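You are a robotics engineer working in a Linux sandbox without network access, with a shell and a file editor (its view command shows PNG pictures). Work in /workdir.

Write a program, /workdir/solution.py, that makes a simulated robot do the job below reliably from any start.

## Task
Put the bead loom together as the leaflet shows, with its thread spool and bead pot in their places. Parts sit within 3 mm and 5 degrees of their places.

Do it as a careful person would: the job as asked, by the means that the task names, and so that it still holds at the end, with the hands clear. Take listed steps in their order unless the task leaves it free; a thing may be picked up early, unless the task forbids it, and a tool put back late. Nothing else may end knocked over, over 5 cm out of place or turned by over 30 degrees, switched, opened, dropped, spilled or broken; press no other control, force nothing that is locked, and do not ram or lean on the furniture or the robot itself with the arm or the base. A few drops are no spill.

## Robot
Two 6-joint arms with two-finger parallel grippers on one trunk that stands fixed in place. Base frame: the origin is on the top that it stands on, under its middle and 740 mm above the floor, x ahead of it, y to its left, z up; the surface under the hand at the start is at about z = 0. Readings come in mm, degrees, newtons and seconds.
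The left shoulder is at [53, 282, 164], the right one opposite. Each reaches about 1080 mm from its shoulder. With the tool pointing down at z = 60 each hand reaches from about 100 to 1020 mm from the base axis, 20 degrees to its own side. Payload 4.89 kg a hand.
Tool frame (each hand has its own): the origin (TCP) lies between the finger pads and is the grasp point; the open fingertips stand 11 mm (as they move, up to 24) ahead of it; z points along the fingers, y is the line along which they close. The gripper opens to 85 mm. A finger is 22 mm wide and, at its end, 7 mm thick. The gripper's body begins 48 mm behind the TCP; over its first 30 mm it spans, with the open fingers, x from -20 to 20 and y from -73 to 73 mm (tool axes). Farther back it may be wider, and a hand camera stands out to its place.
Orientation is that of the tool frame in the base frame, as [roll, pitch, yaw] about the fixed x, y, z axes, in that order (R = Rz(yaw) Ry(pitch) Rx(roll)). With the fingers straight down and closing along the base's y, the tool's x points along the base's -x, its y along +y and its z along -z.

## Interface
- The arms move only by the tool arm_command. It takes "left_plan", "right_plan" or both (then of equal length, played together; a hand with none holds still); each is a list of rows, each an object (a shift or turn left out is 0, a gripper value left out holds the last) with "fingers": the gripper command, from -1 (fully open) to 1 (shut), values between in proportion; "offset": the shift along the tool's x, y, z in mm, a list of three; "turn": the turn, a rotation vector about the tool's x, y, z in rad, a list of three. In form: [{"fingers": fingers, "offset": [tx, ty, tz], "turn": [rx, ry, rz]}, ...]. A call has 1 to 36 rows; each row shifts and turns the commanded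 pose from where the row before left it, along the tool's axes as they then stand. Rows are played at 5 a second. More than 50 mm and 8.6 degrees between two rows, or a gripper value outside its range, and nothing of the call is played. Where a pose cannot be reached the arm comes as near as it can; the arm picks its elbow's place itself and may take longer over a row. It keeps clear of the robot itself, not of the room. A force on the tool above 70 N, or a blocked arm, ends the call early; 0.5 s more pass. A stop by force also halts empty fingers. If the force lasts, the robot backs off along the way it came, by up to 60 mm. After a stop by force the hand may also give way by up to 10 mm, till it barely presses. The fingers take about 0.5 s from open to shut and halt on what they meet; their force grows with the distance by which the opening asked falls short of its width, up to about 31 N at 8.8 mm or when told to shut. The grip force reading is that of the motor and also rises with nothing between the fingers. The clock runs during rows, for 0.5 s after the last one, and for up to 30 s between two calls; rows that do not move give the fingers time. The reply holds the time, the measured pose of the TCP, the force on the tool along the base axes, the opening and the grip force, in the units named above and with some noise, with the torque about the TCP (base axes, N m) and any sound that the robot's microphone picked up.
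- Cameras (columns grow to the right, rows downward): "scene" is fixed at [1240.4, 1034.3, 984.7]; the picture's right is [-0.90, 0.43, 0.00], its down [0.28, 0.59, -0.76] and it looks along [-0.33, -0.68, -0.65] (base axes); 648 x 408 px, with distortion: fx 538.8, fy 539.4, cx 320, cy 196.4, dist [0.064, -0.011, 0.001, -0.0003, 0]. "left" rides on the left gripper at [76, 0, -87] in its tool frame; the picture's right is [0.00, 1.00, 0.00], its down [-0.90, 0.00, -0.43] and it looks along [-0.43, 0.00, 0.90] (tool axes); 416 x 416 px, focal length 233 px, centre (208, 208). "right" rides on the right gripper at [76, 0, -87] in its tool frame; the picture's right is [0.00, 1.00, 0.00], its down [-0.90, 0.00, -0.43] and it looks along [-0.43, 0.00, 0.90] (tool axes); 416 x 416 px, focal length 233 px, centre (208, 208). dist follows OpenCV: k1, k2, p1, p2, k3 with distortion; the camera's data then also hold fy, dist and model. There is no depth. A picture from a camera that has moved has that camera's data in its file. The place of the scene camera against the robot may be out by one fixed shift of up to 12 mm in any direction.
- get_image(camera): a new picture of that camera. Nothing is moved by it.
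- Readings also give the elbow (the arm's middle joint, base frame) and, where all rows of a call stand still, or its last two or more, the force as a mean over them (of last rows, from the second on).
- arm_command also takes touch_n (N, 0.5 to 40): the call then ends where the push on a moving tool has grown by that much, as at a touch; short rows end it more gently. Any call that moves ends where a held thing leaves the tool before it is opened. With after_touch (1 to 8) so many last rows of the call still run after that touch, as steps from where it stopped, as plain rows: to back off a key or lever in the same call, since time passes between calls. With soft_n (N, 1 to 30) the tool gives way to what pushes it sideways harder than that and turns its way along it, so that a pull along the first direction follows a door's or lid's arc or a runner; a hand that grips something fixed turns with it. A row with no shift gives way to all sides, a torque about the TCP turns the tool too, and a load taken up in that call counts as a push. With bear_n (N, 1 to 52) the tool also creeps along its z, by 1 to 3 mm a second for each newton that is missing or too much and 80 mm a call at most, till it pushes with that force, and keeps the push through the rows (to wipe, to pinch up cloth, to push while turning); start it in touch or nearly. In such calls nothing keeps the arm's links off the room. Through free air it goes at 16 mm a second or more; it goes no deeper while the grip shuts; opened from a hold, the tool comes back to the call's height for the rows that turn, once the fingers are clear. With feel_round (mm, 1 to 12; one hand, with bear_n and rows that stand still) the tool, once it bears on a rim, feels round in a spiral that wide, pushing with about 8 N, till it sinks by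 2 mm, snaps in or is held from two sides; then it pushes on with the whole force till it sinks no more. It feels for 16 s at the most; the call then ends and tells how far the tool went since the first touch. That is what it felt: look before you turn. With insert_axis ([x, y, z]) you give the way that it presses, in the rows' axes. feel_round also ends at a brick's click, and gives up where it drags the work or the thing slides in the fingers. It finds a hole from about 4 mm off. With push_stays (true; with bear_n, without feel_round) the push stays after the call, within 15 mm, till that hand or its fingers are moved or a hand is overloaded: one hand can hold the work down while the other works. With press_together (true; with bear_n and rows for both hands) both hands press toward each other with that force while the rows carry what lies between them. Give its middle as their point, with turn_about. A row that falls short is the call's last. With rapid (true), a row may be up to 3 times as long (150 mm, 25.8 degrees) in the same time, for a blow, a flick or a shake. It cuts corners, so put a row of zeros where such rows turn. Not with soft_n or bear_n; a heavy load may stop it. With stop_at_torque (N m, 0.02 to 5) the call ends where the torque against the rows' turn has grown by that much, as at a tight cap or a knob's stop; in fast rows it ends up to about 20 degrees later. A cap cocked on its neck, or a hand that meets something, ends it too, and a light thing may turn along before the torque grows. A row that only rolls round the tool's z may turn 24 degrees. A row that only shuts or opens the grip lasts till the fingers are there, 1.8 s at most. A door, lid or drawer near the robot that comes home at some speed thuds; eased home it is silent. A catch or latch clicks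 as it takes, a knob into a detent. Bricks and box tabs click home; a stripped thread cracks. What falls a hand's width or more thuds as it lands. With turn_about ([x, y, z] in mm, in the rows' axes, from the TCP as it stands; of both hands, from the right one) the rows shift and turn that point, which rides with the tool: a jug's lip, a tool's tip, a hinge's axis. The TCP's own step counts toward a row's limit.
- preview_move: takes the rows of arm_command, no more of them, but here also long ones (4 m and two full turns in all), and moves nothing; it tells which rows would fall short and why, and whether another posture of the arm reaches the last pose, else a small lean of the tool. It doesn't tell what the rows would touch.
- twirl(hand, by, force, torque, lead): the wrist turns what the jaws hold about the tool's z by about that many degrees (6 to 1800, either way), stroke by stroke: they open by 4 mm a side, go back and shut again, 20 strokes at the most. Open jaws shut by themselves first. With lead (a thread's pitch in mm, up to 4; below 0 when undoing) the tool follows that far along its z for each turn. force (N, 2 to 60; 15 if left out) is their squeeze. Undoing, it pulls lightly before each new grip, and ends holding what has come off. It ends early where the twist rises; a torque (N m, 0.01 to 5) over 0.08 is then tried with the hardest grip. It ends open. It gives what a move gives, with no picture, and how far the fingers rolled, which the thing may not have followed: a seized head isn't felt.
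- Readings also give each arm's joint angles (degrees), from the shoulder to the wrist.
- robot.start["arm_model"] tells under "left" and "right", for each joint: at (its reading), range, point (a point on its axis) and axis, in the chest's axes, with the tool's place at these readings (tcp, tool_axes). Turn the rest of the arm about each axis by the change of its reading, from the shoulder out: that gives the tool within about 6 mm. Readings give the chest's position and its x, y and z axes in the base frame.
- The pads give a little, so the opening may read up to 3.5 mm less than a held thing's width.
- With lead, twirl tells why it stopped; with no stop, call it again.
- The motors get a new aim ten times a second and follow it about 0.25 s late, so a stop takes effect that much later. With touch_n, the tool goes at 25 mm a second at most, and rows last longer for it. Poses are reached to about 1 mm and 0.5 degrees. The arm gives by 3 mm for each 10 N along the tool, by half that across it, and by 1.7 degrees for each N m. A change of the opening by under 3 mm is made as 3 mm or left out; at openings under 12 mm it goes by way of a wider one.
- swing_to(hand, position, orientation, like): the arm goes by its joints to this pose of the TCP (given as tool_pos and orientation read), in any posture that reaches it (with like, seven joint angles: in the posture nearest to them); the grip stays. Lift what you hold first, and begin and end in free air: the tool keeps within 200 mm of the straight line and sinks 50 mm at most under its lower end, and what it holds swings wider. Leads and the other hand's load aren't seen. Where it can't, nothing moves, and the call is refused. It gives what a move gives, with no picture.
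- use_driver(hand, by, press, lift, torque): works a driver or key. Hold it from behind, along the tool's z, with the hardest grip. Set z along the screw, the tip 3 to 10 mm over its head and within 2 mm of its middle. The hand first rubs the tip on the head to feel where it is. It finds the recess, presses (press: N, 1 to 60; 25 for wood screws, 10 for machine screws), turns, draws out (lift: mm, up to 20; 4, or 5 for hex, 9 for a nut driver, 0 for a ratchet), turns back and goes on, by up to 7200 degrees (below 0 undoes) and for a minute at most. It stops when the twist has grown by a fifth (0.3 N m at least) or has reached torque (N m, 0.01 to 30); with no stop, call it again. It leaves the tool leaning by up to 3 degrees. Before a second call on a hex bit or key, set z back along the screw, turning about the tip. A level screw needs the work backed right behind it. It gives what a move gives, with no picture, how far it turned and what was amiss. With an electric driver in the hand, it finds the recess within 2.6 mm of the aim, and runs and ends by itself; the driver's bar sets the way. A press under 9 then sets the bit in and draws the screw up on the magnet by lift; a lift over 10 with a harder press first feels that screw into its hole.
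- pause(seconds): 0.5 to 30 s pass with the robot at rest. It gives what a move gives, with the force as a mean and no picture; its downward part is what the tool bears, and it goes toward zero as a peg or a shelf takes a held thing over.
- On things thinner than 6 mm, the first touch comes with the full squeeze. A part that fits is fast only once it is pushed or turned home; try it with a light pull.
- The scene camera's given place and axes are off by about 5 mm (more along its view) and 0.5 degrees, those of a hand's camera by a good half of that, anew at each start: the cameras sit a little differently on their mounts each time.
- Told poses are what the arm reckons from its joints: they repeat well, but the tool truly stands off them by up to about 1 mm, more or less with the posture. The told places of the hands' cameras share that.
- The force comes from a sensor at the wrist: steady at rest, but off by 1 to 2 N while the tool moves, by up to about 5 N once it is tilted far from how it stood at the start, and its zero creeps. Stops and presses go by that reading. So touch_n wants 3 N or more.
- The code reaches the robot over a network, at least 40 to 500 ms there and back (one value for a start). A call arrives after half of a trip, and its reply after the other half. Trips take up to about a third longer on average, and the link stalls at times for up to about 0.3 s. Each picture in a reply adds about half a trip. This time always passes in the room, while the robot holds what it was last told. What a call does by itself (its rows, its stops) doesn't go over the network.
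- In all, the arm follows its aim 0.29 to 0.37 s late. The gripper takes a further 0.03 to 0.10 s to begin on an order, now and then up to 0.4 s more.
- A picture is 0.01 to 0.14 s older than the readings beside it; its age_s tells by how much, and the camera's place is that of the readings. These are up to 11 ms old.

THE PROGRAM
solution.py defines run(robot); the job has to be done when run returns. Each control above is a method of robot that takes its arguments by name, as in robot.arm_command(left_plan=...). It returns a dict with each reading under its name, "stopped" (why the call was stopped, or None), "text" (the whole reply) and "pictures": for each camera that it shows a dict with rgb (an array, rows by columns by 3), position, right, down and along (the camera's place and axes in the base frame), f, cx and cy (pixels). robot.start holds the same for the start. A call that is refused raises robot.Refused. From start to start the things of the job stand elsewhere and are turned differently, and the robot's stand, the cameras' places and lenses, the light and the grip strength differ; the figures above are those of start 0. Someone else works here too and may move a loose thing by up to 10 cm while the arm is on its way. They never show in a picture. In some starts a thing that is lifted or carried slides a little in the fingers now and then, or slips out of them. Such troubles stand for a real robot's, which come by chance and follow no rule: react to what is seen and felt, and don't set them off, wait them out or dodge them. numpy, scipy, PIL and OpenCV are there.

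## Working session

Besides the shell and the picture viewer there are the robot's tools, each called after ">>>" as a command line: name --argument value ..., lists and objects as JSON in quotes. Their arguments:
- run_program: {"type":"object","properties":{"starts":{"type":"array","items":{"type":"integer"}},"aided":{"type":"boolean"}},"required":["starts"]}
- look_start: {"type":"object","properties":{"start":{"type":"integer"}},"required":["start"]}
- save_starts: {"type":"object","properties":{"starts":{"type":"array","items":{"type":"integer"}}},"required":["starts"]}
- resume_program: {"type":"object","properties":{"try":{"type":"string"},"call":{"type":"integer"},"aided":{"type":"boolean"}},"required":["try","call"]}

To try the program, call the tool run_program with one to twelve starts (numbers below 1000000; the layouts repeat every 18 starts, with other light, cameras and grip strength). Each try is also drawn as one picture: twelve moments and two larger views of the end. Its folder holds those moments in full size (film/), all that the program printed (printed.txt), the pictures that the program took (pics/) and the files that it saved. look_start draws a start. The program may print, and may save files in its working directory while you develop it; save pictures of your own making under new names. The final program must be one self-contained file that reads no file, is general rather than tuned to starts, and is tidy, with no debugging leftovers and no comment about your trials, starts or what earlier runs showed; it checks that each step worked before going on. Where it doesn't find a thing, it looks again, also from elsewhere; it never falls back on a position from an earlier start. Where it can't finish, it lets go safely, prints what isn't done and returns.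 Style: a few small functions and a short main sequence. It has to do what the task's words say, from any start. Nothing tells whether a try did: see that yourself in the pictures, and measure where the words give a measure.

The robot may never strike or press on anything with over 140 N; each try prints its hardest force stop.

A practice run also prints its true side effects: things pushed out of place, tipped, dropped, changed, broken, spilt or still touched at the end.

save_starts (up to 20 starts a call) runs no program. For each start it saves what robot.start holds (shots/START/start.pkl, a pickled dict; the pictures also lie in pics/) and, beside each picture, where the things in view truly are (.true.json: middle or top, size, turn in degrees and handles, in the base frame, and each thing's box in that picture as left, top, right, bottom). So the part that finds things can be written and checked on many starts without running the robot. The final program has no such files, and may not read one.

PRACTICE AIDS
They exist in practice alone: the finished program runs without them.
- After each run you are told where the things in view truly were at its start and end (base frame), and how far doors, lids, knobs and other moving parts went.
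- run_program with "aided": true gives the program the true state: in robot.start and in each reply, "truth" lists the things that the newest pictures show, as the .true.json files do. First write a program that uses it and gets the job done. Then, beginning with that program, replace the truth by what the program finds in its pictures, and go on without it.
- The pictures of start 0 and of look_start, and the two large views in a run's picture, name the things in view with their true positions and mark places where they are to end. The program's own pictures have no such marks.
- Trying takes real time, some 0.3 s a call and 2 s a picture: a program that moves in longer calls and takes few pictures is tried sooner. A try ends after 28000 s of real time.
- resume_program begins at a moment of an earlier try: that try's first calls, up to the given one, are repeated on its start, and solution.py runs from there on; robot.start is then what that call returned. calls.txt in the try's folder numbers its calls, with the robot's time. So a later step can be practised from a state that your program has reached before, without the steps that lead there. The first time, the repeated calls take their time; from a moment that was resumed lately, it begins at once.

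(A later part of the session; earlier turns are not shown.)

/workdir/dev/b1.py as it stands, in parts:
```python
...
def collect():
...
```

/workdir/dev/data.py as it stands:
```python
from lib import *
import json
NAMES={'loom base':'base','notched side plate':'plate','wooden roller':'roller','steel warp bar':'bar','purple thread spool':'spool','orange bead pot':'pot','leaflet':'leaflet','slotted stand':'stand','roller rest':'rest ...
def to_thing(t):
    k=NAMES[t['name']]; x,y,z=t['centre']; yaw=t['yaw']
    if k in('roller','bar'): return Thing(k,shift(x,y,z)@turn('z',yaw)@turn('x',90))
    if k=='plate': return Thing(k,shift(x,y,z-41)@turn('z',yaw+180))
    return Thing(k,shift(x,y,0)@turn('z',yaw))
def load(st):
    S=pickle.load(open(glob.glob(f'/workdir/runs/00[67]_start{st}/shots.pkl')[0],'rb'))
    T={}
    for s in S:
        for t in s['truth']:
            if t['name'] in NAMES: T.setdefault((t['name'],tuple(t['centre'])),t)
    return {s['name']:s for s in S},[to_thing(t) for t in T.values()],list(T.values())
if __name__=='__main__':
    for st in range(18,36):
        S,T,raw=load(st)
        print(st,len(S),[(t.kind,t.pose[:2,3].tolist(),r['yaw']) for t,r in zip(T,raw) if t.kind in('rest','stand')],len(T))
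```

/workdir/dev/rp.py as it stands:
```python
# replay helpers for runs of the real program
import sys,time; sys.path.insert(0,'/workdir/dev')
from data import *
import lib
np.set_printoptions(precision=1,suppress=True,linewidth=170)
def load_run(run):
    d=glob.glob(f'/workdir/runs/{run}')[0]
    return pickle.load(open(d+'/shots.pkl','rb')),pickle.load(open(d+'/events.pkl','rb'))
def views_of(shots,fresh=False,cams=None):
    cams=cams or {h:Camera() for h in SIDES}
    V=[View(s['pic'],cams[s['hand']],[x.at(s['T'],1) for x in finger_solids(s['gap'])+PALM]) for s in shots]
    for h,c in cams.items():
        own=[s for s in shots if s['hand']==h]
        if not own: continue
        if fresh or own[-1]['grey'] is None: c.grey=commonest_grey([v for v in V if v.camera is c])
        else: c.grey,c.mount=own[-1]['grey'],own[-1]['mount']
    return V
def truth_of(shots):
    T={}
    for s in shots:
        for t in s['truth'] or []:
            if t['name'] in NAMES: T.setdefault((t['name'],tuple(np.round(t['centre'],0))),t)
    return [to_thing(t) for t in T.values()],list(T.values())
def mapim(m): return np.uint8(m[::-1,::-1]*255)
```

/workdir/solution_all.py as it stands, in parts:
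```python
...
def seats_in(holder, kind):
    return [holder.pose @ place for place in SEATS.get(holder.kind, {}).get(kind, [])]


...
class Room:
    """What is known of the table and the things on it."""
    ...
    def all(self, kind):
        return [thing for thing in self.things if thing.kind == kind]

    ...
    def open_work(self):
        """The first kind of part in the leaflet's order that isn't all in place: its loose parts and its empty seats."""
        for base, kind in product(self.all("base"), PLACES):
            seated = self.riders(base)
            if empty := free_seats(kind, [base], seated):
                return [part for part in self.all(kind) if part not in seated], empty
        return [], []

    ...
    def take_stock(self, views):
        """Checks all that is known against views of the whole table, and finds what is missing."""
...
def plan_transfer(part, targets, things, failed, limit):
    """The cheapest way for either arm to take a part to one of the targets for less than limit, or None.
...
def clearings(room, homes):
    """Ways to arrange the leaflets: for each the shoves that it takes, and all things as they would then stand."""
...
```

>>> run_program --starts '[100,101,102,103,104,105,106,107,108,109,110,114]' --aided true

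```text
start 100: the program ran to its end; ended at 1080 s after 453 calls; force stops 0; side effects: none; picture: runs/023_start100/film.png
truly, at the start (base frame, mm): loom base middle [885.0, -34.0, 26.0], turned -133.0 degrees; notched side plate middle [881.0, -442.0, 46.0], turned -11.0 degrees; notched side plate middle [890.0, -397.0, 46.0], turned -11.0 degrees; notched side plate middle [898.0, -352.0, 46.0], turned -11.0 degrees; notched side plate middle [907.0, -307.0, 46.0], turned -11.0 degrees; wooden roller middle [943.0, 179.0, 22.0], turned 85.0 degrees; steel warp bar middle [959.0, 413.0, 6.0], turned 30.0 degrees; wooden roller middle [770.0, 316.0, 11.0], turned 27.0 degrees; steel warp bar middle [885.0, 288.0, 10.0], turned 38.0 degrees; purple thread spool middle [793.0, -234.0, 19.0], turned 65.0 degrees; orange bead pot middle [704.0, 184.0, 18.0], turned 161.0 degrees; leaflet middle [554.0, 185.0, 133.0], turned -90.0 degrees; jump ring wire spool middle [400.0, -770.0, 75.0], turned 180.0 degrees; green gemstone middle [308.0, 274.0, 12.0], turned -90.0 degrees; blue gemstone middle [308.0, 167.0, 13.0], turned -90.0 degrees
truly, at the end (base frame, mm): loom base middle [885.0, -34.0, 26.0], turned -133.0 degrees; notched side plate middle [778.0, -88.0, 49.0], turned -133.0 degrees; notched side plate middle [839.0, -145.0, 49.0], turned -133.0 degrees; notched side plate middle [930.0, 76.0, 49.0], turned 47.0 degrees; notched side plate middle [992.0, 19.0, 49.0], turned 47.0 degrees; wooden roller middle [971.0, 58.0, 56.0], turned 47.0 degrees; steel warp bar middle [950.0, 34.0, 83.0], turned -133.0 degrees; wooden roller middle [799.0, -126.0, 56.0], turned -133.0 degrees; steel warp bar middle [821.0, -104.0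, 83.0], turned -133.0 degrees; purple thread spool middle [910.0, -8.0, 39.0], turned 114.0 degrees; orange bead pot middle [861.0, -60.0, 30.0], turned 147.0 degrees; jump ring wire spool middle [400.0, -770.0, 75.0], turned 180.0 degrees
Setback: the roller does not go in.
Setback: the bar is not where it should be.
The loom is put together.

start 101: the program ran to its end; ended at 1207 s after 385 calls; force stops 0; side effects: none; picture: runs/023_start101/film.png
truly, at the start (base frame, mm): loom base middle [821.0, -89.0, 26.0], turned 97.0 degrees; notched side plate middle [961.0, -477.0, 46.0], turned 26.0 degrees; notched side plate middle [942.0, -436.0, 46.0], turned 26.0 degrees; notched side plate middle [922.0, -394.0, 46.0], turned 26.0 degrees; notched side plate middle [902.0, -353.0, 46.0], turned 26.0 degrees; wooden roller middle [739.0, 220.0, 11.0], turned -120.0 degrees; steel warp bar middle [934.0, 353.0, 6.0], turned -117.0 degrees; wooden roller middle [989.0, 37.0, 11.0], turned -82.0 degrees; steel warp bar middle [858.0, 210.0, 12.0], turned 49.0 degrees; purple thread spool middle [996.0, -215.0, 19.0], turned -109.0 degrees; orange bead pot middle [804.0, 127.0, 18.0], turned -81.0 degrees; leaflet middle [554.0, 135.0, 133.0], turned -90.0 degrees; blue gemstone middle [308.0, 117.0, 13.0], turned -90.0 degrees; jump ring wire spool middle [400.0, -820.0, 75.0], turned 180.0 degrees; red gemstone middle [250.0, 172.0, 14.0], turned -90.0 degrees; large stone tray middle [250.0, 172.0, 6.0], turned -90.0 degrees
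truly, at the end (base frame, mm): loom base middle [821.0, -90.0, 26.0], turned 97.0 degrees; notched side plate middle [792.0, -206.0, 49.0], turned -83.0 degrees; notched side plate middle [876.0, -196.0, 49.0], turned -83.0 degrees; notched side plate middle [766.0, 17.0, 49.0], turned 97.0 degrees; notched side plate middle [849.0, 27.0, 49.0], turned 97.0 degrees; wooden roller middle [806.0, 36.0, 56.0], turned -83.0 degrees; steel warp bar middle [809.0, 5.0, 83.0], turned 97.0 degrees; wooden roller middle [836.0, -215.0, 56.0], turned -83.0 degrees; steel warp bar middle [833.0, -184.0, 83.0], turned 97.0 degrees; purple thread spool middle [825.0, -125.0, 39.0], turned -107.0 degrees; orange bead pot middle [817.0, -54.0, 30.0], turned -26.0 degrees
Setback: the plate slipped out of the fingers.
The loom is put together.

start 102: the program ran to its end; ended at 982 s after 328 calls; force stops 0; side effects: none; picture: runs/023_start102/film.png
truly, at the start (base frame, mm): loom base middle [806.0, 70.0, 26.0], turned 86.0 degrees; notched side plate middle [889.0, -319.0, 46.0], turned -25.0 degrees; notched side plate middle [909.0, -277.0, 46.0], turned -25.0 degrees; notched side plate middle [928.0, -235.0, 46.0], turned -25.0 degrees; notched side plate middle [948.0, -194.0, 46.0], turned -25.0 degrees; wooden roller middle [895.0, 500.0, 11.0], turned -166.0 degrees; steel warp bar middle [742.0, 262.0, 6.0], turned 98.0 degrees; wooden roller middle [996.0, 139.0, 11.0], turned 61.0 degrees; steel warp bar middle [802.0, 427.0, 6.0], turned -172.0 degrees; purple thread spool middle [751.0, -195.0, 19.0], turned -44.0 degrees; orange bead pot middle [743.0, 323.0, 18.0], turned -6.0 degrees; leaflet middle [546.0, -219.0, 133.0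], turned 84.0 degrees; leaflet middle [554.0, 285.0, 133.0], turned -90.0 degrees; small stone tray middle [250.0, -202.0, 6.0], turned -90.0 degrees
truly, at the end (base frame, mm): loom base middle [805.0, 70.0, 26.0], turned 86.0 degrees; notched side plate middle [755.0, -39.0, 49.0], turned -94.0 degrees; notched side plate middle [839.0, -44.0, 49.0], turned -94.0 degrees; notched side plate middle [855.0, 179.0, 49.0], turned 86.0 degrees; notched side plate middle [771.0, 185.0, 49.0], turned 86.0 degrees; wooden roller middle [797.0, -56.0, 56.0], turned -94.0 degrees; steel warp bar middle [798.0, -25.0, 83.0], turned 86.0 degrees; wooden roller middle [813.0, 196.0, 56.0], turned 86.0 degrees; steel warp bar middle [812.0, 165.0, 83.0], turned 86.0 degrees; purple thread spool middle [802.0, 35.0, 39.0], turned -97.0 degrees; orange bead pot middle [807.0, 107.0, 30.0], turned -47.0 degrees; jump ring wire spool middle [400.0, -670.0, 75.0], turned -180.0 degrees
The loom is put together.

start 103: the program ran to its end; ended at 1427 s after 442 calls; force stops 0; side effects: none; picture: runs/023_start103/film.png
truly, at the start (base frame, mm): loom base middle [857.0, -93.0, 26.0], turned 2.0 degrees; notched side plate middle [817.0, -387.0, 46.0], turned -20.0 degrees; notched side plate middle [833.0, -343.0, 46.0], turned -20.0 degrees; notched side plate middle [849.0, -300.0, 46.0], turned -20.0 degrees; notched side plate middle [865.0, -257.0, 46.0], turned -20.0 degrees; wooden roller middle [950.0, 395.0, 17.0], turned 14.0 degrees; steel warp bar middle [721.0, 334.0, 6.0], turned 139.0 degrees; wooden roller middle [722.0, 176.0, 11.0], turned -10.0 degrees; steel warp bar middle [820.0, 201.0, 6.0], turned 157.0 degrees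; purple thread spool middle [982.0, -246.0, 19.0], turned -160.0 degrees; orange bead pot middle [923.0, 51.0, 18.0], turned 147.0 degrees; leaflet middle [554.0, 235.0, 133.0], turned -90.0 degrees; leaflet middle [520.0, -215.0, 133.0], turned 90.0 degrees; slotted stand middle [841.0, -322.0, 8.0], turned 70.0 degrees
truly, at the end (base frame, mm): loom base middle [857.0, -91.0, 26.0], turned 2.0 degrees; notched side plate middle [746.0, -138.0, 49.0], turned -178.0 degrees; notched side plate middle [743.0, -54.0, 49.0], turned -178.0 degrees; notched side plate middle [970.0, -129.0, 49.0], turned 3.0 degrees; notched side plate middle [967.0, -45.0, 49.0], turned 3.0 degrees; wooden roller middle [982.0, -86.0, 56.0], turned -177.0 degrees; steel warp bar middle [952.0, -88.0, 83.0], turned -177.0 degrees; wooden roller middle [730.0, -97.0, 56.0], turned 2.0 degrees; steel warp bar middle [761.0, -95.0, 83.0], turned 2.0 degrees; purple thread spool middle [821.0, -93.0, 39.0], turned 108.0 degrees; orange bead pot middle [893.0, -89.0, 30.0], turned 109.0 degrees; jump ring wire spool middle [400.0, -720.0, 75.0], turned 180.0 degrees
Setback: the bar does not go in.
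Setback: the bar slipped out of the fingers.
The loom is put together.

start 104: the program ran to its end; ended at 1303 s after 400 calls; force stops 0; side effects: none; picture: runs/023_start104/film.png
truly, at the start (base frame, mm): loom base middle [849.0, 88.0, 26.0], turned 161.0 degrees; notched side plate middle [924.0, -224.0, 46.0], turned 9.0 degrees; notched side plate middle [916.0, -178.0, 46.0], turned 9.0 degrees; notched side plate middle [909.0, -133.0, 46.0], turned 9.0 degrees; notched side plate middle [901.0, -87.0, 46.0], turned 9.0 degrees; wooden roller middle [955.0, 265.0, 22.0], turned 88.0 degrees; steel warp bar middle [949.0, 505.0, 6.0], turned -41.0 degrees; wooden roller middle [957.0, 316.0, 22.0], turned 88.0 degrees; steel warp bar middle [765.0, 297.0, 6.0], turned -106.0 degrees; purple thread spool middle [992.0, -375.0, 19.0], turned 113.0 degrees; orange bead pot middle [740.0, 468.0, 18.0], turned 48.0 degrees; leaflet middle [554.0, 285.0, 133.0], turned -90.0 degrees; jump ring wire spool middle [400.0, -670.0, 75.0], turned 180.0 degrees; blue gemstone middle [308.0, 267.0, 13.0], turned -90.0 degrees; green gemstone middle [308.0, 374.0, 12.0], turned -90.0 degrees; red sorting dish middle [270.0, -810.0, 76.0], turned 180.0 degrees
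truly, at the end (base frame, mm): loom base middle [845.0, 91.0, 26.0], turned 160.0 degrees; notched side plate middle [726.0, 90.0, 49.0], turned 160.0 degrees; notched side plate middle [755.0, 169.0, 49.0], turned 160.0 degrees; notched side plate middle [936.0, 13.0, 49.0], turned -20.0 degrees; notched side plate middle [965.0, 92.0, 49.0], turned -20.0 degrees; wooden roller middle [963.0, 48.0, 56.0], turned -20.0 degrees; steel warp bar middle [934.0, 59.0, 83.0], turned -20.0 degrees; wooden roller middle [728.0, 135.0, 56.0], turned 160.0 degrees; steel warp bar middle [756.0, 123.0, 83.0], turned -20.0 degrees; purple thread spool middle [878.0, 79.0, 39.0], turned 128.0 degrees; orange bead pot middle [812.0, 103.0, 30.0], turned 25.0 degrees; jump ring wire spool middle [400.0, -670.0, 75.0], turned 180.0 degrees
Setback: the bar does not go in.
The loom is put together.

start 105: the program ran to its end; ended at 1891 s after 722 calls; force stops 0; side effects: none; picture: runs/023_start105/film.png
truly, at the start (base frame, mm): loom base middle [841.0, -72.0, 26.0], turned -134.0 degrees; notched side plate middle [935.0, -425.0, 46.0], turned 17.0 degrees; notched side plate middle [921.0, -381.0, 46.0], turned 17.0 degrees; notched side plate middle [908.0, -337.0, 46.0], turned 17.0 degrees; notched side plate middle [894.0, -293.0, 46.0], turned 17.0 degrees; wooden roller middle [926.0, 178.0, 17.0], turned -84.0 degrees; steel warp bar middle [889.0, 376.0, 6.0], turned -150.0 degrees; wooden roller middle [953.0, 360.0, 15.0], turned 179.0 degrees; steel warp bar middle [772.0, 256.0, 6.0], turned 99.0 degrees; purple thread spool middle [788.0, -327.0, 19.0], turned 26.0 degrees; orange bead pot middle [766.0, 198.0, 18.0], turned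 -87.0 degrees; leaflet middle [545.0, -349.0, 133.0], turned 88.0 degrees; leaflet middle [554.0, 135.0, 133.0], turned -90.0 degrees; slotted stand middle [915.0, -359.0, 8.0], turned 107.0 degrees; white gemstone middle [305.0, -318.0, 12.0], turned -90.0 degrees; green gemstone middle [308.0, 224.0, 12.0], turned -90.0 degrees
truly, at the end (base frame, mm): loom base middle [835.0, -74.0, 26.0], turned -132.0 degrees; notched side plate middle [729.0, -128.0, 49.0], turned -132.0 degrees; notched side plate middle [941.0, -19.0, 49.0], turned 48.0 degrees; notched side plate middle [879.0, 37.0, 49.0], turned 48.0 degrees; notched side plate middle [791.0, -185.0, 49.0], turned -132.0 degrees; wooden roller middle [751.0, -167.0, 56.0], turned -132.0 degrees; steel warp bar middle [900.0, -4.0, 83.0], turned -132.0 degrees; wooden roller middle [919.0, 20.0, 56.0], turned 48.0 degrees; steel warp bar middle [770.0, -144.0, 83.0], turned -132.0 degrees; purple thread spool middle [859.0, -47.0, 39.0], turned -33.0 degrees; orange bead pot middle [811.0, -101.0, 30.0], turned 5.0 degrees
Setback: the plate does not go in.
Setback: the plate does not go in.
Setback: the plate does not go in.
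Setback: the spool is not where it should be.
Setback: the roller does not go in.
Setback: the roller does not go in.
Setback: the roller does not go in.
The loom is put together.

start 106: the program ran to its end; ended at 1284 s after 449 calls; force stops 0; side effects: none; picture: runs/023_start106/film.png
truly, at the start (base frame, mm): loom base middle [793.0, 12.0, 26.0], turned -68.0 degrees; notched side plate middle [784.0, -340.0, 46.0], turned 1.0 degrees; notched side plate middle [783.0, -294.0, 46.0], turned 1.0 degrees; notched side plate middle [782.0, -248.0, 46.0], turned 1.0 degrees; notched side plate middle [781.0, -202.0, 46.0], turned 1.0 degrees; wooden roller middle [930.0, 236.0, 22.0], turned 90.0 degrees; steel warp bar middle [823.0, 398.0, 6.0], turned -154.0 degrees; wooden roller middle [934.0, 443.0, 11.0], turned 106.0 degrees; steel warp bar middle [689.0, 266.0, 6.0], turned -14.0 degrees; purple thread spool middle [961.0, -51.0, 19.0], turned 123.0 degrees; orange bead pot middle [995.0, 123.0, 18.0], turned 155.0 degrees; leaflet middle [554.0, 235.0, 133.0], turned -90.0 degrees; jump ring wire spool middle [400.0, -720.0, 75.0], turned -180.0 degrees; roller rest middle [930.0, 305.0, 12.0], turned 90.0 degrees; red sorting dish middle [270.0, -860.0, 76.0], turned -180.0 degrees; jar lid middle [500.0, -940.0, 128.0], turned 180.0 degrees
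truly, at the end (base frame, mm): loom base middle [794.0, 8.0, 26.0], turned -69.0 degrees; notched side plate middle [795.0, -111.0, 49.0], turned -69.0 degrees; notched side plate middle [873.0, -81.0, 49.0], turned -69.0 degrees; notched side plate middle [793.0, 127.0, 49.0], turned 111.0 degrees; notched side plate middle [714.0, 97.0, 49.0], turned 111.0 degrees; wooden roller middle [748.0, 125.0, 56.0], turned -69.0 degrees; steel warp bar middle [827.0, -81.0, 83.0], turned 111.0 degrees; wooden roller middle [839.0, -109.0, 56.0], turned 111.0 degrees; steel warp bar middle [759.0, 96.0, 83.0], turned -69.0 degrees; purple thread spool middle [782.0, 42.0, 39.0], turned 67.0 degrees; orange bead pot middle [807.0, -25.0, 30.0], turned 98.0 degrees; jump ring wire spool middle [400.0, -720.0, 75.0], turned -180.0 degrees
Setback: the plate slipped out of the fingers.
Setback: the leaflet did not get to its place.
The loom is put together.

start 107: the program ran to its end; ended at 841 s after 345 calls; force stops 0; side effects: none; picture: runs/023_start107/film.png
truly, at the start (base frame, mm): loom base middle [924.0, 4.0, 26.0], turned -90.0 degrees; notched side plate middle [831.0, -344.0, 46.0], turned 14.0 degrees; notched side plate middle [820.0, -299.0, 46.0], turned 14.0 degrees; notched side plate middle [809.0, -254.0, 46.0], turned 14.0 degrees; notched side plate middle [797.0, -210.0, 46.0], turned 14.0 degrees; wooden roller middle [790.0, 83.0, 11.0], turned 161.0 degrees; steel warp bar middle [967.0, 457.0, 6.0], turned 92.0 degrees; wooden roller middle [777.0, 254.0, 11.0], turned -90.0 degrees; steel warp bar middle [948.0, 344.0, 12.0], turned 116.0 degrees; purple thread spool middle [833.0, -430.0, 19.0], turned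 125.0 degrees; orange bead pot middle [733.0, -19.0, 18.0], turned 2.0 degrees; leaflet middle [586.0, -233.0, 133.0], turned 93.0 degrees; leaflet middle [554.0, 235.0, 133.0], turned -90.0 degrees; slotted stand middle [814.0, -277.0, 8.0], turned 104.0 degrees; green gemstone middle [308.0, 324.0, 12.0], turned -90.0 degrees
truly, at the end (base frame, mm): loom base middle [914.0, 1.0, 26.0], turned -93.0 degrees; notched side plate middle [866.0, -109.0, 49.0], turned -93.0 degrees; notched side plate middle [950.0, -113.0, 49.0], turned -93.0 degrees; notched side plate middle [962.0, 111.0, 49.0], turned 87.0 degrees; notched side plate middle [878.0, 115.0, 49.0], turned 87.0 degrees; wooden roller middle [908.0, -124.0, 56.0], turned 87.0 degrees; steel warp bar middle [919.0, 96.0, 83.0], turned 87.0 degrees; wooden roller middle [920.0, 127.0, 56.0], turned -93.0 degrees; steel warp bar middle [909.0, -94.0, 83.0], turned 87.0 degrees; purple thread spool middle [915.0, 37.0, 39.0], turned -62.0 degrees; orange bead pot middle [913.0, -35.0, 30.0], turned 60.0 degrees; jump ring wire spool middle [400.0, -720.0, 75.0], turned 180.0 degrees
The loom is put together.

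start 108: the program ran to its end; ended at 1071 s after 454 calls; force stops 0; side effects: none; picture: runs/023_start108/film.png
truly, at the start (base frame, mm): loom base middle [843.0, -49.0, 26.0], turned 89.0 degrees; notched side plate middle [826.0, -401.0, 46.0], turned 17.0 degrees; notched side plate middle [812.0, -357.0, 46.0], turned 17.0 degrees; notched side plate middle [799.0, -313.0, 46.0], turned 17.0 degrees; notched side plate middle [785.0, -269.0, 46.0], turned 17.0 degrees; wooden roller middle [971.0, 188.0, 17.0], turned 125.0 degrees; steel warp bar middle [958.0, 419.0, 6.0], turned -44.0 degrees; wooden roller middle [739.0, -46.0, 11.0], turned -175.0 degrees; steel warp bar middle [790.0, 210.0, 6.0], turned -104.0 degrees; purple thread spool middle [999.0, -105.0, 19.0], turned -143.0 degrees; orange bead pot middle [711.0, 85.0, 18.0], turned 65.0 degrees; leaflet middle [554.0, 185.0, 133.0], turned -90.0 degrees; jump ring wire spool middle [400.0, -770.0, 75.0], turned 180.0 degrees; green gemstone middle [308.0, 274.0, 12.0], turned -90.0 degrees; blue gemstone middle [308.0, 167.0, 13.0], turned -90.0 degrees; red sorting dish middle [270.0, -910.0, 76.0], turned 180.0 degrees
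truly, at the end (base frame, mm): loom base middle [843.0, -48.0, 26.0], turned 89.0 degrees; notched side plate middle [798.0, -159.0, 49.0], turned -91.0 degrees; notched side plate middle [882.0, -161.0, 49.0], turned -91.0 degrees; notched side plate middle [803.0, 65.0, 49.0], turned 89.0 degrees; notched side plate middle [887.0, 63.0, 49.0], turned 89.0 degrees; wooden roller middle [847.0, 78.0, 56.0], turned 89.0 degrees; steel warp bar middle [841.0, -143.0, 83.0], turned -91.0 degrees; wooden roller middle [839.0, -174.0, 56.0], turned 89.0 degrees; steel warp bar middle [844.0, 48.0, 83.0], turned -91.0 degrees; purple thread spool middle [842.0, -83.0, 39.0], turned 87.0 degrees; orange bead pot middle [844.0, -12.0, 30.0], turned 24.0 degrees; jump ring wire spool middle [400.0, -770.0, 75.0], turned 180.0 degrees
Setback: the plate does not go in.
Setback: the right arm has no free way.
Setback: the bar slipped out of the fingers.
The loom is put together.

start 109: the program ran to its end; ended at 1820 s after 660 calls; force stops 0; side effects: none; picture: runs/023_start109/film.png
truly, at the start (base frame, mm): loom base middle [772.0, 48.0, 26.0], turned -92.0 degrees; notched side plate middle [857.0, -290.0, 46.0], turned -11.0 degrees; notched side plate middle [866.0, -245.0, 46.0], turned -11.0 degrees; notched side plate middle [874.0, -200.0, 46.0], turned -11.0 degrees; notched side plate middle [883.0, -154.0, 46.0], turned -11.0 degrees; wooden roller middle [1028.0, 185.0, 11.0], turned 165.0 degrees; steel warp bar middle [915.0, 81.0, 6.0], turned 176.0 degrees; wooden roller middle [924.0, 238.0, 22.0], turned 89.0 degrees; steel warp bar middle [919.0, 380.0, 8.0], turned 46.0 degrees; purple thread spool middle [768.0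, -259.0, 19.0], turned -132.0 degrees; orange bead pot middle [722.0, 256.0, 18.0], turned -24.0 degrees; leaflet middle [572.0, -303.0, 133.0], turned 85.0 degrees; leaflet middle [554.0, 185.0, 133.0], turned -90.0 degrees; slotted stand middle [870.0, -222.0, 8.0], turned 79.0 degrees
truly, at the end (base frame, mm): loom base middle [768.0, 47.0, 26.0], turned -91.0 degrees; notched side plate middle [808.0, -66.0, 49.0], turned -91.0 degrees; notched side plate middle [813.0, 158.0, 49.0], turned 89.0 degrees; notched side plate middle [724.0, -64.0, 49.0], turned -91.0 degrees; notched side plate middle [729.0, 159.0, 49.0], turned 89.0 degrees; wooden roller middle [765.0, -79.0, 56.0], turned 89.0 degrees; steel warp bar middle [771.0, 142.0, 83.0], turned -91.0 degrees; wooden roller middle [771.0, 173.0, 56.0], turned -91.0 degrees; steel warp bar middle [768.0, -48.0, 83.0], turned -91.0 degrees; purple thread spool middle [769.0, 82.0, 39.0], turned -11.0 degrees; orange bead pot middle [768.0, 11.0, 30.0], turned -133.0 degrees; jump ring wire spool middle [400.0, -770.0, 75.0], turned 180.0 degrees
Setback: the plate slipped out of the fingers.
Setback: the plate does not go in.
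Setback: the plate does not go in.
Setback: the plate does not go in.
Setback: the roller does not go in.
Setback: the roller slipped out of the fingers.
The loom is put together.

start 110: the program did not end by itself; ended at 52 s after 31 calls; force stops 0; side effects: none; picture: runs/023_start110/film.png
truly, at the start (base frame, mm): loom base middle [870.0, 11.0, 26.0], turned 95.0 degrees; notched side plate middle [778.0, -358.0, 46.0], turned -23.0 degrees; notched side plate middle [796.0, -316.0, 46.0], turned -23.0 degrees; notched side plate middle [814.0, -274.0, 46.0], turned -23.0 degrees; notched side plate middle [831.0, -231.0, 46.0], turned -23.0 degrees; wooden roller middle [1016.0, 76.0, 11.0], turned 13.0 degrees; steel warp bar middle [682.0, 211.0, 6.0], turned -167.0 degrees; wooden roller middle [722.0, 72.0, 11.0], turned 25.0 degrees; steel warp bar middle [848.0, 190.0, 6.0], turned 75.0 degrees; purple thread spool middle [930.0, -363.0, 19.0], turned 145.0 degrees; orange bead pot middle [746.0, 256.0, 18.0], turned -80.0 degrees; leaflet middle [575.0, -221.0, 133.0], turned 93.0 degrees; leaflet middle [554.0, 235.0, 133.0], turned -90.0 degrees; slotted stand middle [805.0, -295.0, 8.0], turned 67.0 degrees; blue gemstone middle [308.0, 217.0, 13.0], turned -90.0 degrees; green gemstone middle [308.0, 324.0, 12.0], turned -90.0 degrees
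truly, at the end (base frame, mm): loom base middle [870.0, 11.0, 26.0], turned 95.0 degrees; notched side plate middle [778.0, -358.0, 46.0], turned -23.0 degrees; notched side plate middle [796.0, -316.0, 46.0], turned -23.0 degrees; notched side plate middle [814.0, -274.0, 46.0], turned -23.0 degrees; notched side plate middle [831.0, -231.0, 46.0], turned -23.0 degrees; wooden roller middle [1016.0, 76.0, 11.0], turned 13.0 degrees; steel warp bar middle [682.0, 211.0, 6.0], turned -167.0 degrees; wooden roller middle [722.0, 72.0, 11.0], turned 25.0 degrees; steel warp bar middle [848.0, 190.0, 6.0], turned 75.0 degrees; purple thread spool middle [930.0, -363.0, 19.0], turned 145.0 degrees; orange bead pot middle [746.0, 256.0, 18.0], turned -80.0 degrees; slotted stand middle [805.0, -295.0, 8.0], turned 67.0 degrees; leaflet middle [575.0, -221.0, 133.0], turned 93.0 degrees

start 114: the program ran to its end; ended at 1124 s after 315 calls; force stops 0; side effects: none; picture: runs/023_start114/film.png
truly, at the start (base frame, mm): loom base middle [834.0, -77.0, 26.0], turned 79.0 degrees; notched side plate middle [811.0, -447.0, 46.0], turned 4.0 degrees; notched side plate middle [807.0, -401.0, 46.0], turned 4.0 degrees; notched side plate middle [803.0, -355.0, 46.0], turned 4.0 degrees; notched side plate middle [800.0, -309.0, 46.0], turned 4.0 degrees; wooden roller middle [979.0, -69.0, 11.0], turned -156.0 degrees; steel warp bar middle [752.0, 262.0, 6.0], turned -159.0 degrees; wooden roller middle [1001.0, 51.0, 11.0], turned -64.0 degrees; steel warp bar middle [887.0, 334.0, 6.0], turned -98.0 degrees; purple thread spool middle [841.0, -562.0, 19.0], turned 11.0 degrees; orange bead pot middle [824.0, 201.0, 18.0], turned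 -111.0 degrees; jump ring wire spool middle [400.0, -820.0, 75.0], turned 180.0 degrees
truly, at the end (base frame, mm): loom base middle [828.0, -79.0, 26.0], turned 79.0 degrees; notched side plate middle [849.0, -197.0, 49.0], turned -100.0 degrees; notched side plate middle [767.0, -181.0, 49.0], turned -101.0 degrees; notched side plate middle [808.0, 39.0, 49.0], turned 79.0 degrees; notched side plate middle [890.0, 23.0, 49.0], turned 79.0 degrees; wooden roller middle [805.0, -203.0, 56.0], turned 79.0 degrees; steel warp bar middle [846.0, 15.0, 83.0], turned 79.0 degrees; wooden roller middle [852.0, 45.0, 56.0], turned -100.0 degrees; steel warp bar middle [811.0, -172.0, 83.0], turned -100.0 degrees; purple thread spool middle [821.0, -114.0, 39.0], turned -54.0 degrees; orange bead pot middle [835.0, -43.0, 30.0], turned -89.0 degrees
The loom is put together.
```

```bash
cd /workdir; tail -25 runs/023_start110/log.txt | cut -c1-200; cat runs/023_start110/printed.txt | tail; ls runs/023_start110; dev/lg.py '023*' | cut -c1-1500
```

```text
   8 left 18.6 12 {} [720.4  30.2 310.9] 0.0 [-0.3, 0.4, 0.2] 
   8 shot 5
  10 left 23.5 21 {} [819.9 299.8 308.9] 0.0 [0.0, 0.0, -0.5] 
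  10 shot 6
  12 left 28.4 17 {} [400.6 558.3 451.3] 0.0 [-0.3, 0.9, 0.4] 
  13 right 30.1 2 {} [ 592.9 -250.3  305.6] 0.0 [0.0, 0.1, -0.2] 
  13 right 32.4 8 {} [ 449.8 -260.2  449.6] 0.0 [0.0, -0.2, 0.1] 
  14 shot 7
  15 right 35.0 9 {} [ 480.6 -519.4  430.3] 0.0 [-0.2, -0.3, 1.3] 
  15 shot 8
  16 right 37.7 10 {} [ 719.8 -560.3  311. ] 0.0 [0.0, 0.2, -1.1] 
  17 shot 9
  18 right 40.9 12 {} [ 819.8 -559.9  310.3] 0.0 [0.2, -0.9, 0.8] 
  18 shot 10
  19 right 44.1 12 {} [ 820.4 -200.1  309.3] 0.0 [0.1, -1.5, 0.6] 
  20 shot 11
  21 right 47.2 12 {} [720.8 -29.9 309.9] 0.0 [-0.1, -0.1, -1.1] 
  21 shot 12
  23 right 52.2 21 {} [ 820.5 -300.1  309.2] 0.0 [-0.8, 0.0, -0.3] 
  23 shot 13
  44     fit base [870.9   9.8  26. ] 0.91 [0.4]
  45     fit base [870.9   9.8  26. ] 0.86 [0.4]
  46     fit base [870.9   9.8  26. ] 0.86 [0.4]
  47     fit base [870.8   9.8  26. ] 0.9 [0.4]
  47   find base 1.1 [870.9   9.8   0.    0.    0.   95.3]
calls.txt
film
film.png
log.txt
pics
printed.txt
solution.py
===== 023_start100 
679 [survey ] | 685 plate r 0.3 f9.6 h-0.3 | 717 plate r 0.3 h0.6 | 742 plate r 7.7 h0.7 | 775 plate r 3.0 +shove2 | 805 plate r 3.0 +shove1 | 885 [survey ] | 894 plate r 3.1 h0.4 | 946 spool r 0.8 h0.2 | 979 pot r 0.0 h0.0 | 1033 roller l 3.4 f17.9 h7.3 h0.2 <1082 SETBACK the roller does not go in> | 1242 [survey ] | 1252 roller r 1.3 h0.9 | 1294 roller l 2.8 +shove1 | 1329 roller l 2.8 h-0.1 | 1365 bar l 3.4 h1.3 | 1401 bar l 8.5 +shove1 | 1424 bar l 8.5 <1427 SETBACK the bar is not where it should be> | 1494 [survey ] | 1509 bar l 8.4 h0.7 | 1603 [survey ] <1609 END>
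===== 023_start101 
654 [survey ] | 671 plate r 0.3 f11.9 h0.5 | 711 plate r 0.3 <725 SETBACK the plate slipped out of the fingers> | 838 [survey plate:4.2,-5.0,-3.8/-12.9!!] | 845 plate r 0.0 | 867 plate r 0.1 f12.5 h0.9 | 906 plate r 0.5 f12.1 h1.1 | 959 plate r 1.6 f11.4 h1.6 | 1009 spool r 1.0 +shove1 | 1044 spool r 1.0 f30.7 h0.6 | 1094 pot r 0.4 h0.5 | 1159 roller l 2.8 h-0.1 | 1221 roller l 6.4 +shove1 | 1258 roller l 6.4 h-0.6 | 1302 bar l 3.7 +shove1 | 1333 bar l 3.7 h0.4 | 1390 bar r 18.0 +shove1 | 1430 bar r 18.0 f8.7 h0.5 [shoved leaflet:-6.9,5.1,0.0/0.9!!] | 1564 [survey ] <1569 END>
===== 023_start102 
643 [survey ] | 662 plate r 0.3 h0.9 | 699 plate r 0.3 f9.2 h0.7 | 733 plate r 2.4 h1.3 | 775 plate r 3.5 +shove2 | 809 plate r 3.5 +shove1 | 844 plate r 3.5 f10.5 h0.5 | 887 spool r 0.0 h-0.2 | 917 pot l 1.0 f6.1 h0.4 | 979 roller l 1.7 h0.2 | 1041 roller l 3.0 +shove1 | 1084 roller l 3.0 h0.5 | 1147 bar l 3.7 h1.4 | 1220 bar l 3.7 h-0.1 | 1316 [survey ] <1321 END>
===== 023_start103 
641 [survey ] | 658 plate r 0.3 h-0.1 | 709 plate r 0.3 f11.6 h-0.2 | 746 plate r 1.4 h1.2 | 788 plate r 4.0 f10.7 h0.3 | 839 spool r 2.0 f29.3 h-0.0 | 891 pot l 1.0 +shove1 | 918 pot l 1.0 f5.9 h1.0 | 980 roller l 1.3 h-0.4 | 1117 roller l 15.2 +shove1 [shoved leaflet:5.4,-0.7,0.0/-0.2!!] | 1254 roller l 12.2 h-1.3 | 1291 roller l 5.2 +shove1 [pinch leaflet:5.4,-0.7,0.0/-0.2!!] | 1317 roller l 5.2 f16.5 h-0.8 | 1368 bar l 3.8 f11.6 h11.8 h0.5 <1425 SETBACK the bar does not go in> | 1508 [survey ] | 1520 bar r 3.7 h0.9 | 1555 bar l 5.6 <1570 SETBACK the bar slipped out of the fingers> | 1615 [survey ] | 1620 bar l 5.7 h0.2 | 1719 [survey ] <1726 END>
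===== 023_start104 
593 [survey roller:4.0,0.7,-5.0/-0.2!!] | 616 plate r 0.4 h0.3 | 674 plate l 3.0 +shove1 | 707 plate l 3.0 h-0.2 | 738 plate l 4.6 f10.3 h0.4 | 795 plate r 3.6 +shove1 | 835 plate r 3.6 h0.2 | 876 spool r 1.0 h-0.1 | 913 pot l 0.4 f6.0 h0.7 | 988 roller l 0.9 +shove1 | 1046 roller l 0.9 h-0.5 | 1101 roller l 2.3 h0.0 | 1171 bar l 3.7 f10.9 h10.2 h-0.1 <1236 SETBACK the bar does not go in> | 1288 [survey ] | 1303 bar l 3.7 h1.1 | 1356 bar l 4.3 h0.8 | 1474 [survey ] <1479 END>
===== 023_start105 
664 [survey ] | 679 plate r 0.3 h15.8 <709 is_down 0.52 [(0.), (0.)]> h4.4 <729 SETBACK the plate does not go in> | 831 [survey ] | 841 plate r 0.0 [aiming plate:1.5,0.1,7.8/0.5t5!!] [aiming plate:1.7,1.0,7.6/0.5t4!!] h17.1 <873 is_down 0.89 [(0.), (0.)]> [aiming plate:2.2,0.8,8.6/0.1t5!!] [aiming plate:1.7,0.2,7.9/0.1t4!!] h9.4 <890 SETBACK the plate does not go in> | 996 [survey ] | 1010 plate r 0.0 h15.5 <1046 is_down 0.71 [(0.), (0.)]> h3.7 <1064 SETBACK the plate does not go in> | 1218 [survey ] | 1233 plate r 0.0 f9.8 h0.0 | 1286 plate r 1.5 f9.9 h1.6 | 1341 plate r 1.5 f12.9 h2.3 | 1390 plate r 3.5 h0.0 | 1425 spool r 0.3 <1432 SETBACK the spool is not where it should be> | 1512 [survey ] | 1519 spool r 0.3 f30.8 h0.2 | 1561 pot l 0.3 +shove1 | 1585 pot l 0.3 h-0.3 | 1617 roller l 4.8 f19.0 h17.4 h3.1 <1664 SETBACK the roller does not go in> | 1710 [survey ] | 1715 roller r 1.7 h-0.4 | 1757 roller l 14.5 f17.6 h16.9 h-0.4 <1824 SETBACK the roller does not go in> | 1875 [survey ] | 1880 roller l 2.0 f17.4 h7.9 h0.2 <1936 SETBACK the roller does not go in> | 1990 [survey ] | 1995 roller l 2.0 h-0.2 | 2038 bar l 5.1 h-0.1 | 2074 bar l 5.4 +shove1 | 2101 bar l 5.4 h0.2 | 2177 [survey ] <2182 END>
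===== 023_start106 
686 [survey ] | 696 plate r 0.3 h-0.3 | 722 plate r 1.5 f10.5 h0.4 | 760 plate r 1.6 <772 SETBACK the plate slipped out of the fingers> | 856 [survey ] | 863 plate r 1.4 [aiming plate:0.2,1.6,6.3/0.3!!] [aiming plate:0.2,0.7,6.5/-0.4t2!!] f7.2 h7.0 | 1029 [survey ] | 1042 plate r 1.3 +shove2 | 1080 plate r 1.3 +shove1 | 1114 plate r 1.3 f10.5 h1.5 | 1169 spool r 1.2 f29.2 h-0.3 | 1226 pot l 1.1 +shove1 | 1257 pot l 1.1 f8.9 h1.3 | 1293 roller l 0.8 h0.3 | 1333 roller l 3.0 h0.4 | 1372 bar l 3.7 h1.1 | 1406 bar l 4.1 h1.3 <1469 SETBACK the leaflet did not get to its place> | 1525 [survey ] | 1586 [survey ] <1590 END>
===== 023_start107 
656 [survey ] | 671 plate r 0.6 [aiming plate:-0.9,-2.6,4.2/0.4t4!!] f14.2 h5.3 | 749 [survey ] | 756 plate r 3.5 +shove1 | 786 plate r 3.5 h0.4 | 820 plate r 5.5 f9.6 h0.5 | 860 plate l 5.7 +shove1 | 887 plate l 5.7 f11.7 h0.8 | 921 spool r 1.1 f26.3 h0.7 | 968 pot r 0.3 f6.9 h0.8 | 1027 roller r 1.4 h0.1 | 1077 roller l 1.7 h1.7 | 1142 bar l 4.1 h0.2 | 1225 bar l 10.4 h0.8 [shoved leaflet:-6.5,1.3,0.0/-0.0!!] | 1311 [survey ] <1315 END>
===== 023_start108 
663 [survey ] | 676 plate r 0.3 [aiming plate:1.5,-2.3,32.2/-0.5t4!!] [aiming plate:2.2,-2.0,32.2/-0.3t4!!] h44.3 [aiming plate:3.6,-0.9,32.6/0.2t4!!] [aiming plate:2.4,-0.7,32.7/-0.6t4!!] h32.9 <714 SETBACK the plate does not go in> | 787 [survey ] | 802 plate r 0.0 f8.9 h-0.7 | 853 plate r 0.3 f13.0 h1.4 | 886 plate r 0.6 f9.9 h-0.4 | 918 plate r 3.5 +shove1 | 953 plate r 3.5 h0.0 | 985 spool r 1.7 <1010 SETBACK the right arm has no free way> | 1216 [survey ] | 1231 spool r 2.4 f31.9 h1.6 | 1275 pot r 1.8 [aiming pot:-1.8,4.4,1.8/0.0!!] h1.4 | 1306 roller r 1.7 h-0.3 | 1342 roller l 10.0 +shove1 | 1377 roller l 10.0 h1.1 | 1412 bar l 3.8 h0.5 | 1446 bar l 8.7 <1453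 SETBACK the bar slipped out of the fingers> | 1501 [survey ] | 1513 bar l 8.3 h0.1 | 1609 [survey ] <1613 END>
===== 023_start109 
679 [survey roller:2.1,0.9,-5.0/-0.7!!] | 685 plate r 0.3 f10.3 h1.4 | 722 plate r 0.4 <733 SETBACK the plate slipped out of the fingers> | 836 [survey plate:0.1,0.1,-0.0/-0.3t90] | 839 plate r 0.4 [aiming plate:0.3,-7.8,24.5/0.8t22!!] [aiming plate:-0.3,-7.8,24.1/0.3t22!!] h32.0 [aiming plate:3.4,-7.7,24.0/0.0t22!!] [aiming plate:3.1,-7.3,24.0/0.0t22!!] h32.3 <878 SETBACK the plate does not go in> | 935 [survey plate:0.6,0.0,-0.0/-0.5t90] | 950 plate r 0.2 [aiming plate:0.6,-0.7,16.8/0.1t4!!] [aiming plate:0.3,-0.7,16.3/0.1t4!!] h26.1 [aiming plate:0.4,-0.6,16.3/0.3t5!!] [aiming plate:0.2,-0.5,16.4/0.3t4!!] h18.5 <990 SETBACK the plate does not go in> | 1080 [survey plate:0.1,0.8,-0.0/-0.2t90] | 1085 plate r 1.3 f11.0 h0.4 | 1132 plate r 2.0 f10.0 h-0.7 | 1199 plate r 13.4 +shove1 | 1234 plate l 11.3 +shove1 | 1267 plate l 10.0 [grip plate:0.6,1.5,-0.0/-0.2t90] h0.7 | 1299 plate l 1.2 [aiming plate:0.0,0.8,7.7/0.5t3!!] [aiming plate:0.5,1.6,7.8/0.4t4!!] h17.8 <1322 is_down 0.86 [(1.), (0.)]> [aiming plate:0.9,2.0,12.9/-0.5t6!!] [aiming plate:1.2,2.1,12.2/-0.5t6!!] h15.5 <1335 SETBACK the plate does not go in> | 1413 [survey ] | 1418 plate l 0.3 f10.8 h1.3 | 1473 spool r 0.2 h0.6 | 1509 pot l 0.0 h0.8 | 1537 roller l 0.9 f17.4 h8.2 h-0.6 <1586 SETBACK the roller does not go in> | 1645 [survey ] | 1649 roller l 1.3 <1665 SETBACK the roller slipped out of the fingers> | 1725 [survey ] | 1731 roller r 4.8 h0.5 | 1769 roller l 9.2 h-0.5 | 1799 bar l 4.4 h1.9 | 1828 bar l 5.1 h0.8
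===== 023_start110 
===== 023_start114 
621 [survey ] | 641 plate r 0.3 h0.2 | 696 plate r 0.3 h0.4 | 739 plate r 0.4 f10.1 h-0.2 | 794 plate r 1.5 +shove1 | 830 plate r 1.5 f9.9 h0.1 | 883 spool r 0.0 h-0.2 | 920 pot r 2.6 h0.4 | 980 roller r 6.9 h0.4 | 1042 roller l 10.7 +shove1 | 1085 roller l 10.7 h-0.1 | 1138 bar l 4.1 h1.0 | 1211 bar l 7.6 +shove1 | 1256 bar l 7.6 h1.0 | 1367 [survey ] <1373 END>
```

```bash
cd /workdir; dmesg 2>/dev/null | tail -5; free -m; cat /sys/fs/cgroup/memory.events /sys/fs/cgroup/memory.max /sys/fs/cgroup/memory.peak 2>/dev/null; cat > dev/m1.py <<'E'
import sys,resource; sys.path.insert(0,'/workdir/dev')
from rp import *
rss=lambda: resource.getrusage(resource.RUSAGE_SELF).ru_maxrss//1024
last=[0]
def nt(*a):
    if rss()>last[0]+5: last[0]=rss(); print(last[0],a[:2])
lib.note=nt
nt('import')
S,E=load_run(sys.argv[1]); S=S[:14]; import gc; gc.collect(); nt('load')
V=views_of(S,fresh=True); room=Room(); t0=time.time(); room.take_stock(V); nt('stock'); print(time.time()-t0)
del V
clearings(room,{}); nt('clear')
p,s=room.open_work(); plan_transfer(room.all('roller')[0],seats_in(room.all('base')[0],'roller'),room.things,[],30); nt('plan')
E
OMP_NUM_THREADS=1 python3 dev/m1.py 023_start102
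```

```text
               total        used        free      shared  buff/cache   available
Mem:            3984         346        3615          13         257        3638
Swap:              0           0           0
88 ('import',)
126 ('load',)
390 ('    fit', 'base')
405 ('    fit', 'leaflet')
436 ('    fit', 'roller')
447 ('    fit', 'roller')
84.21533799171448
```

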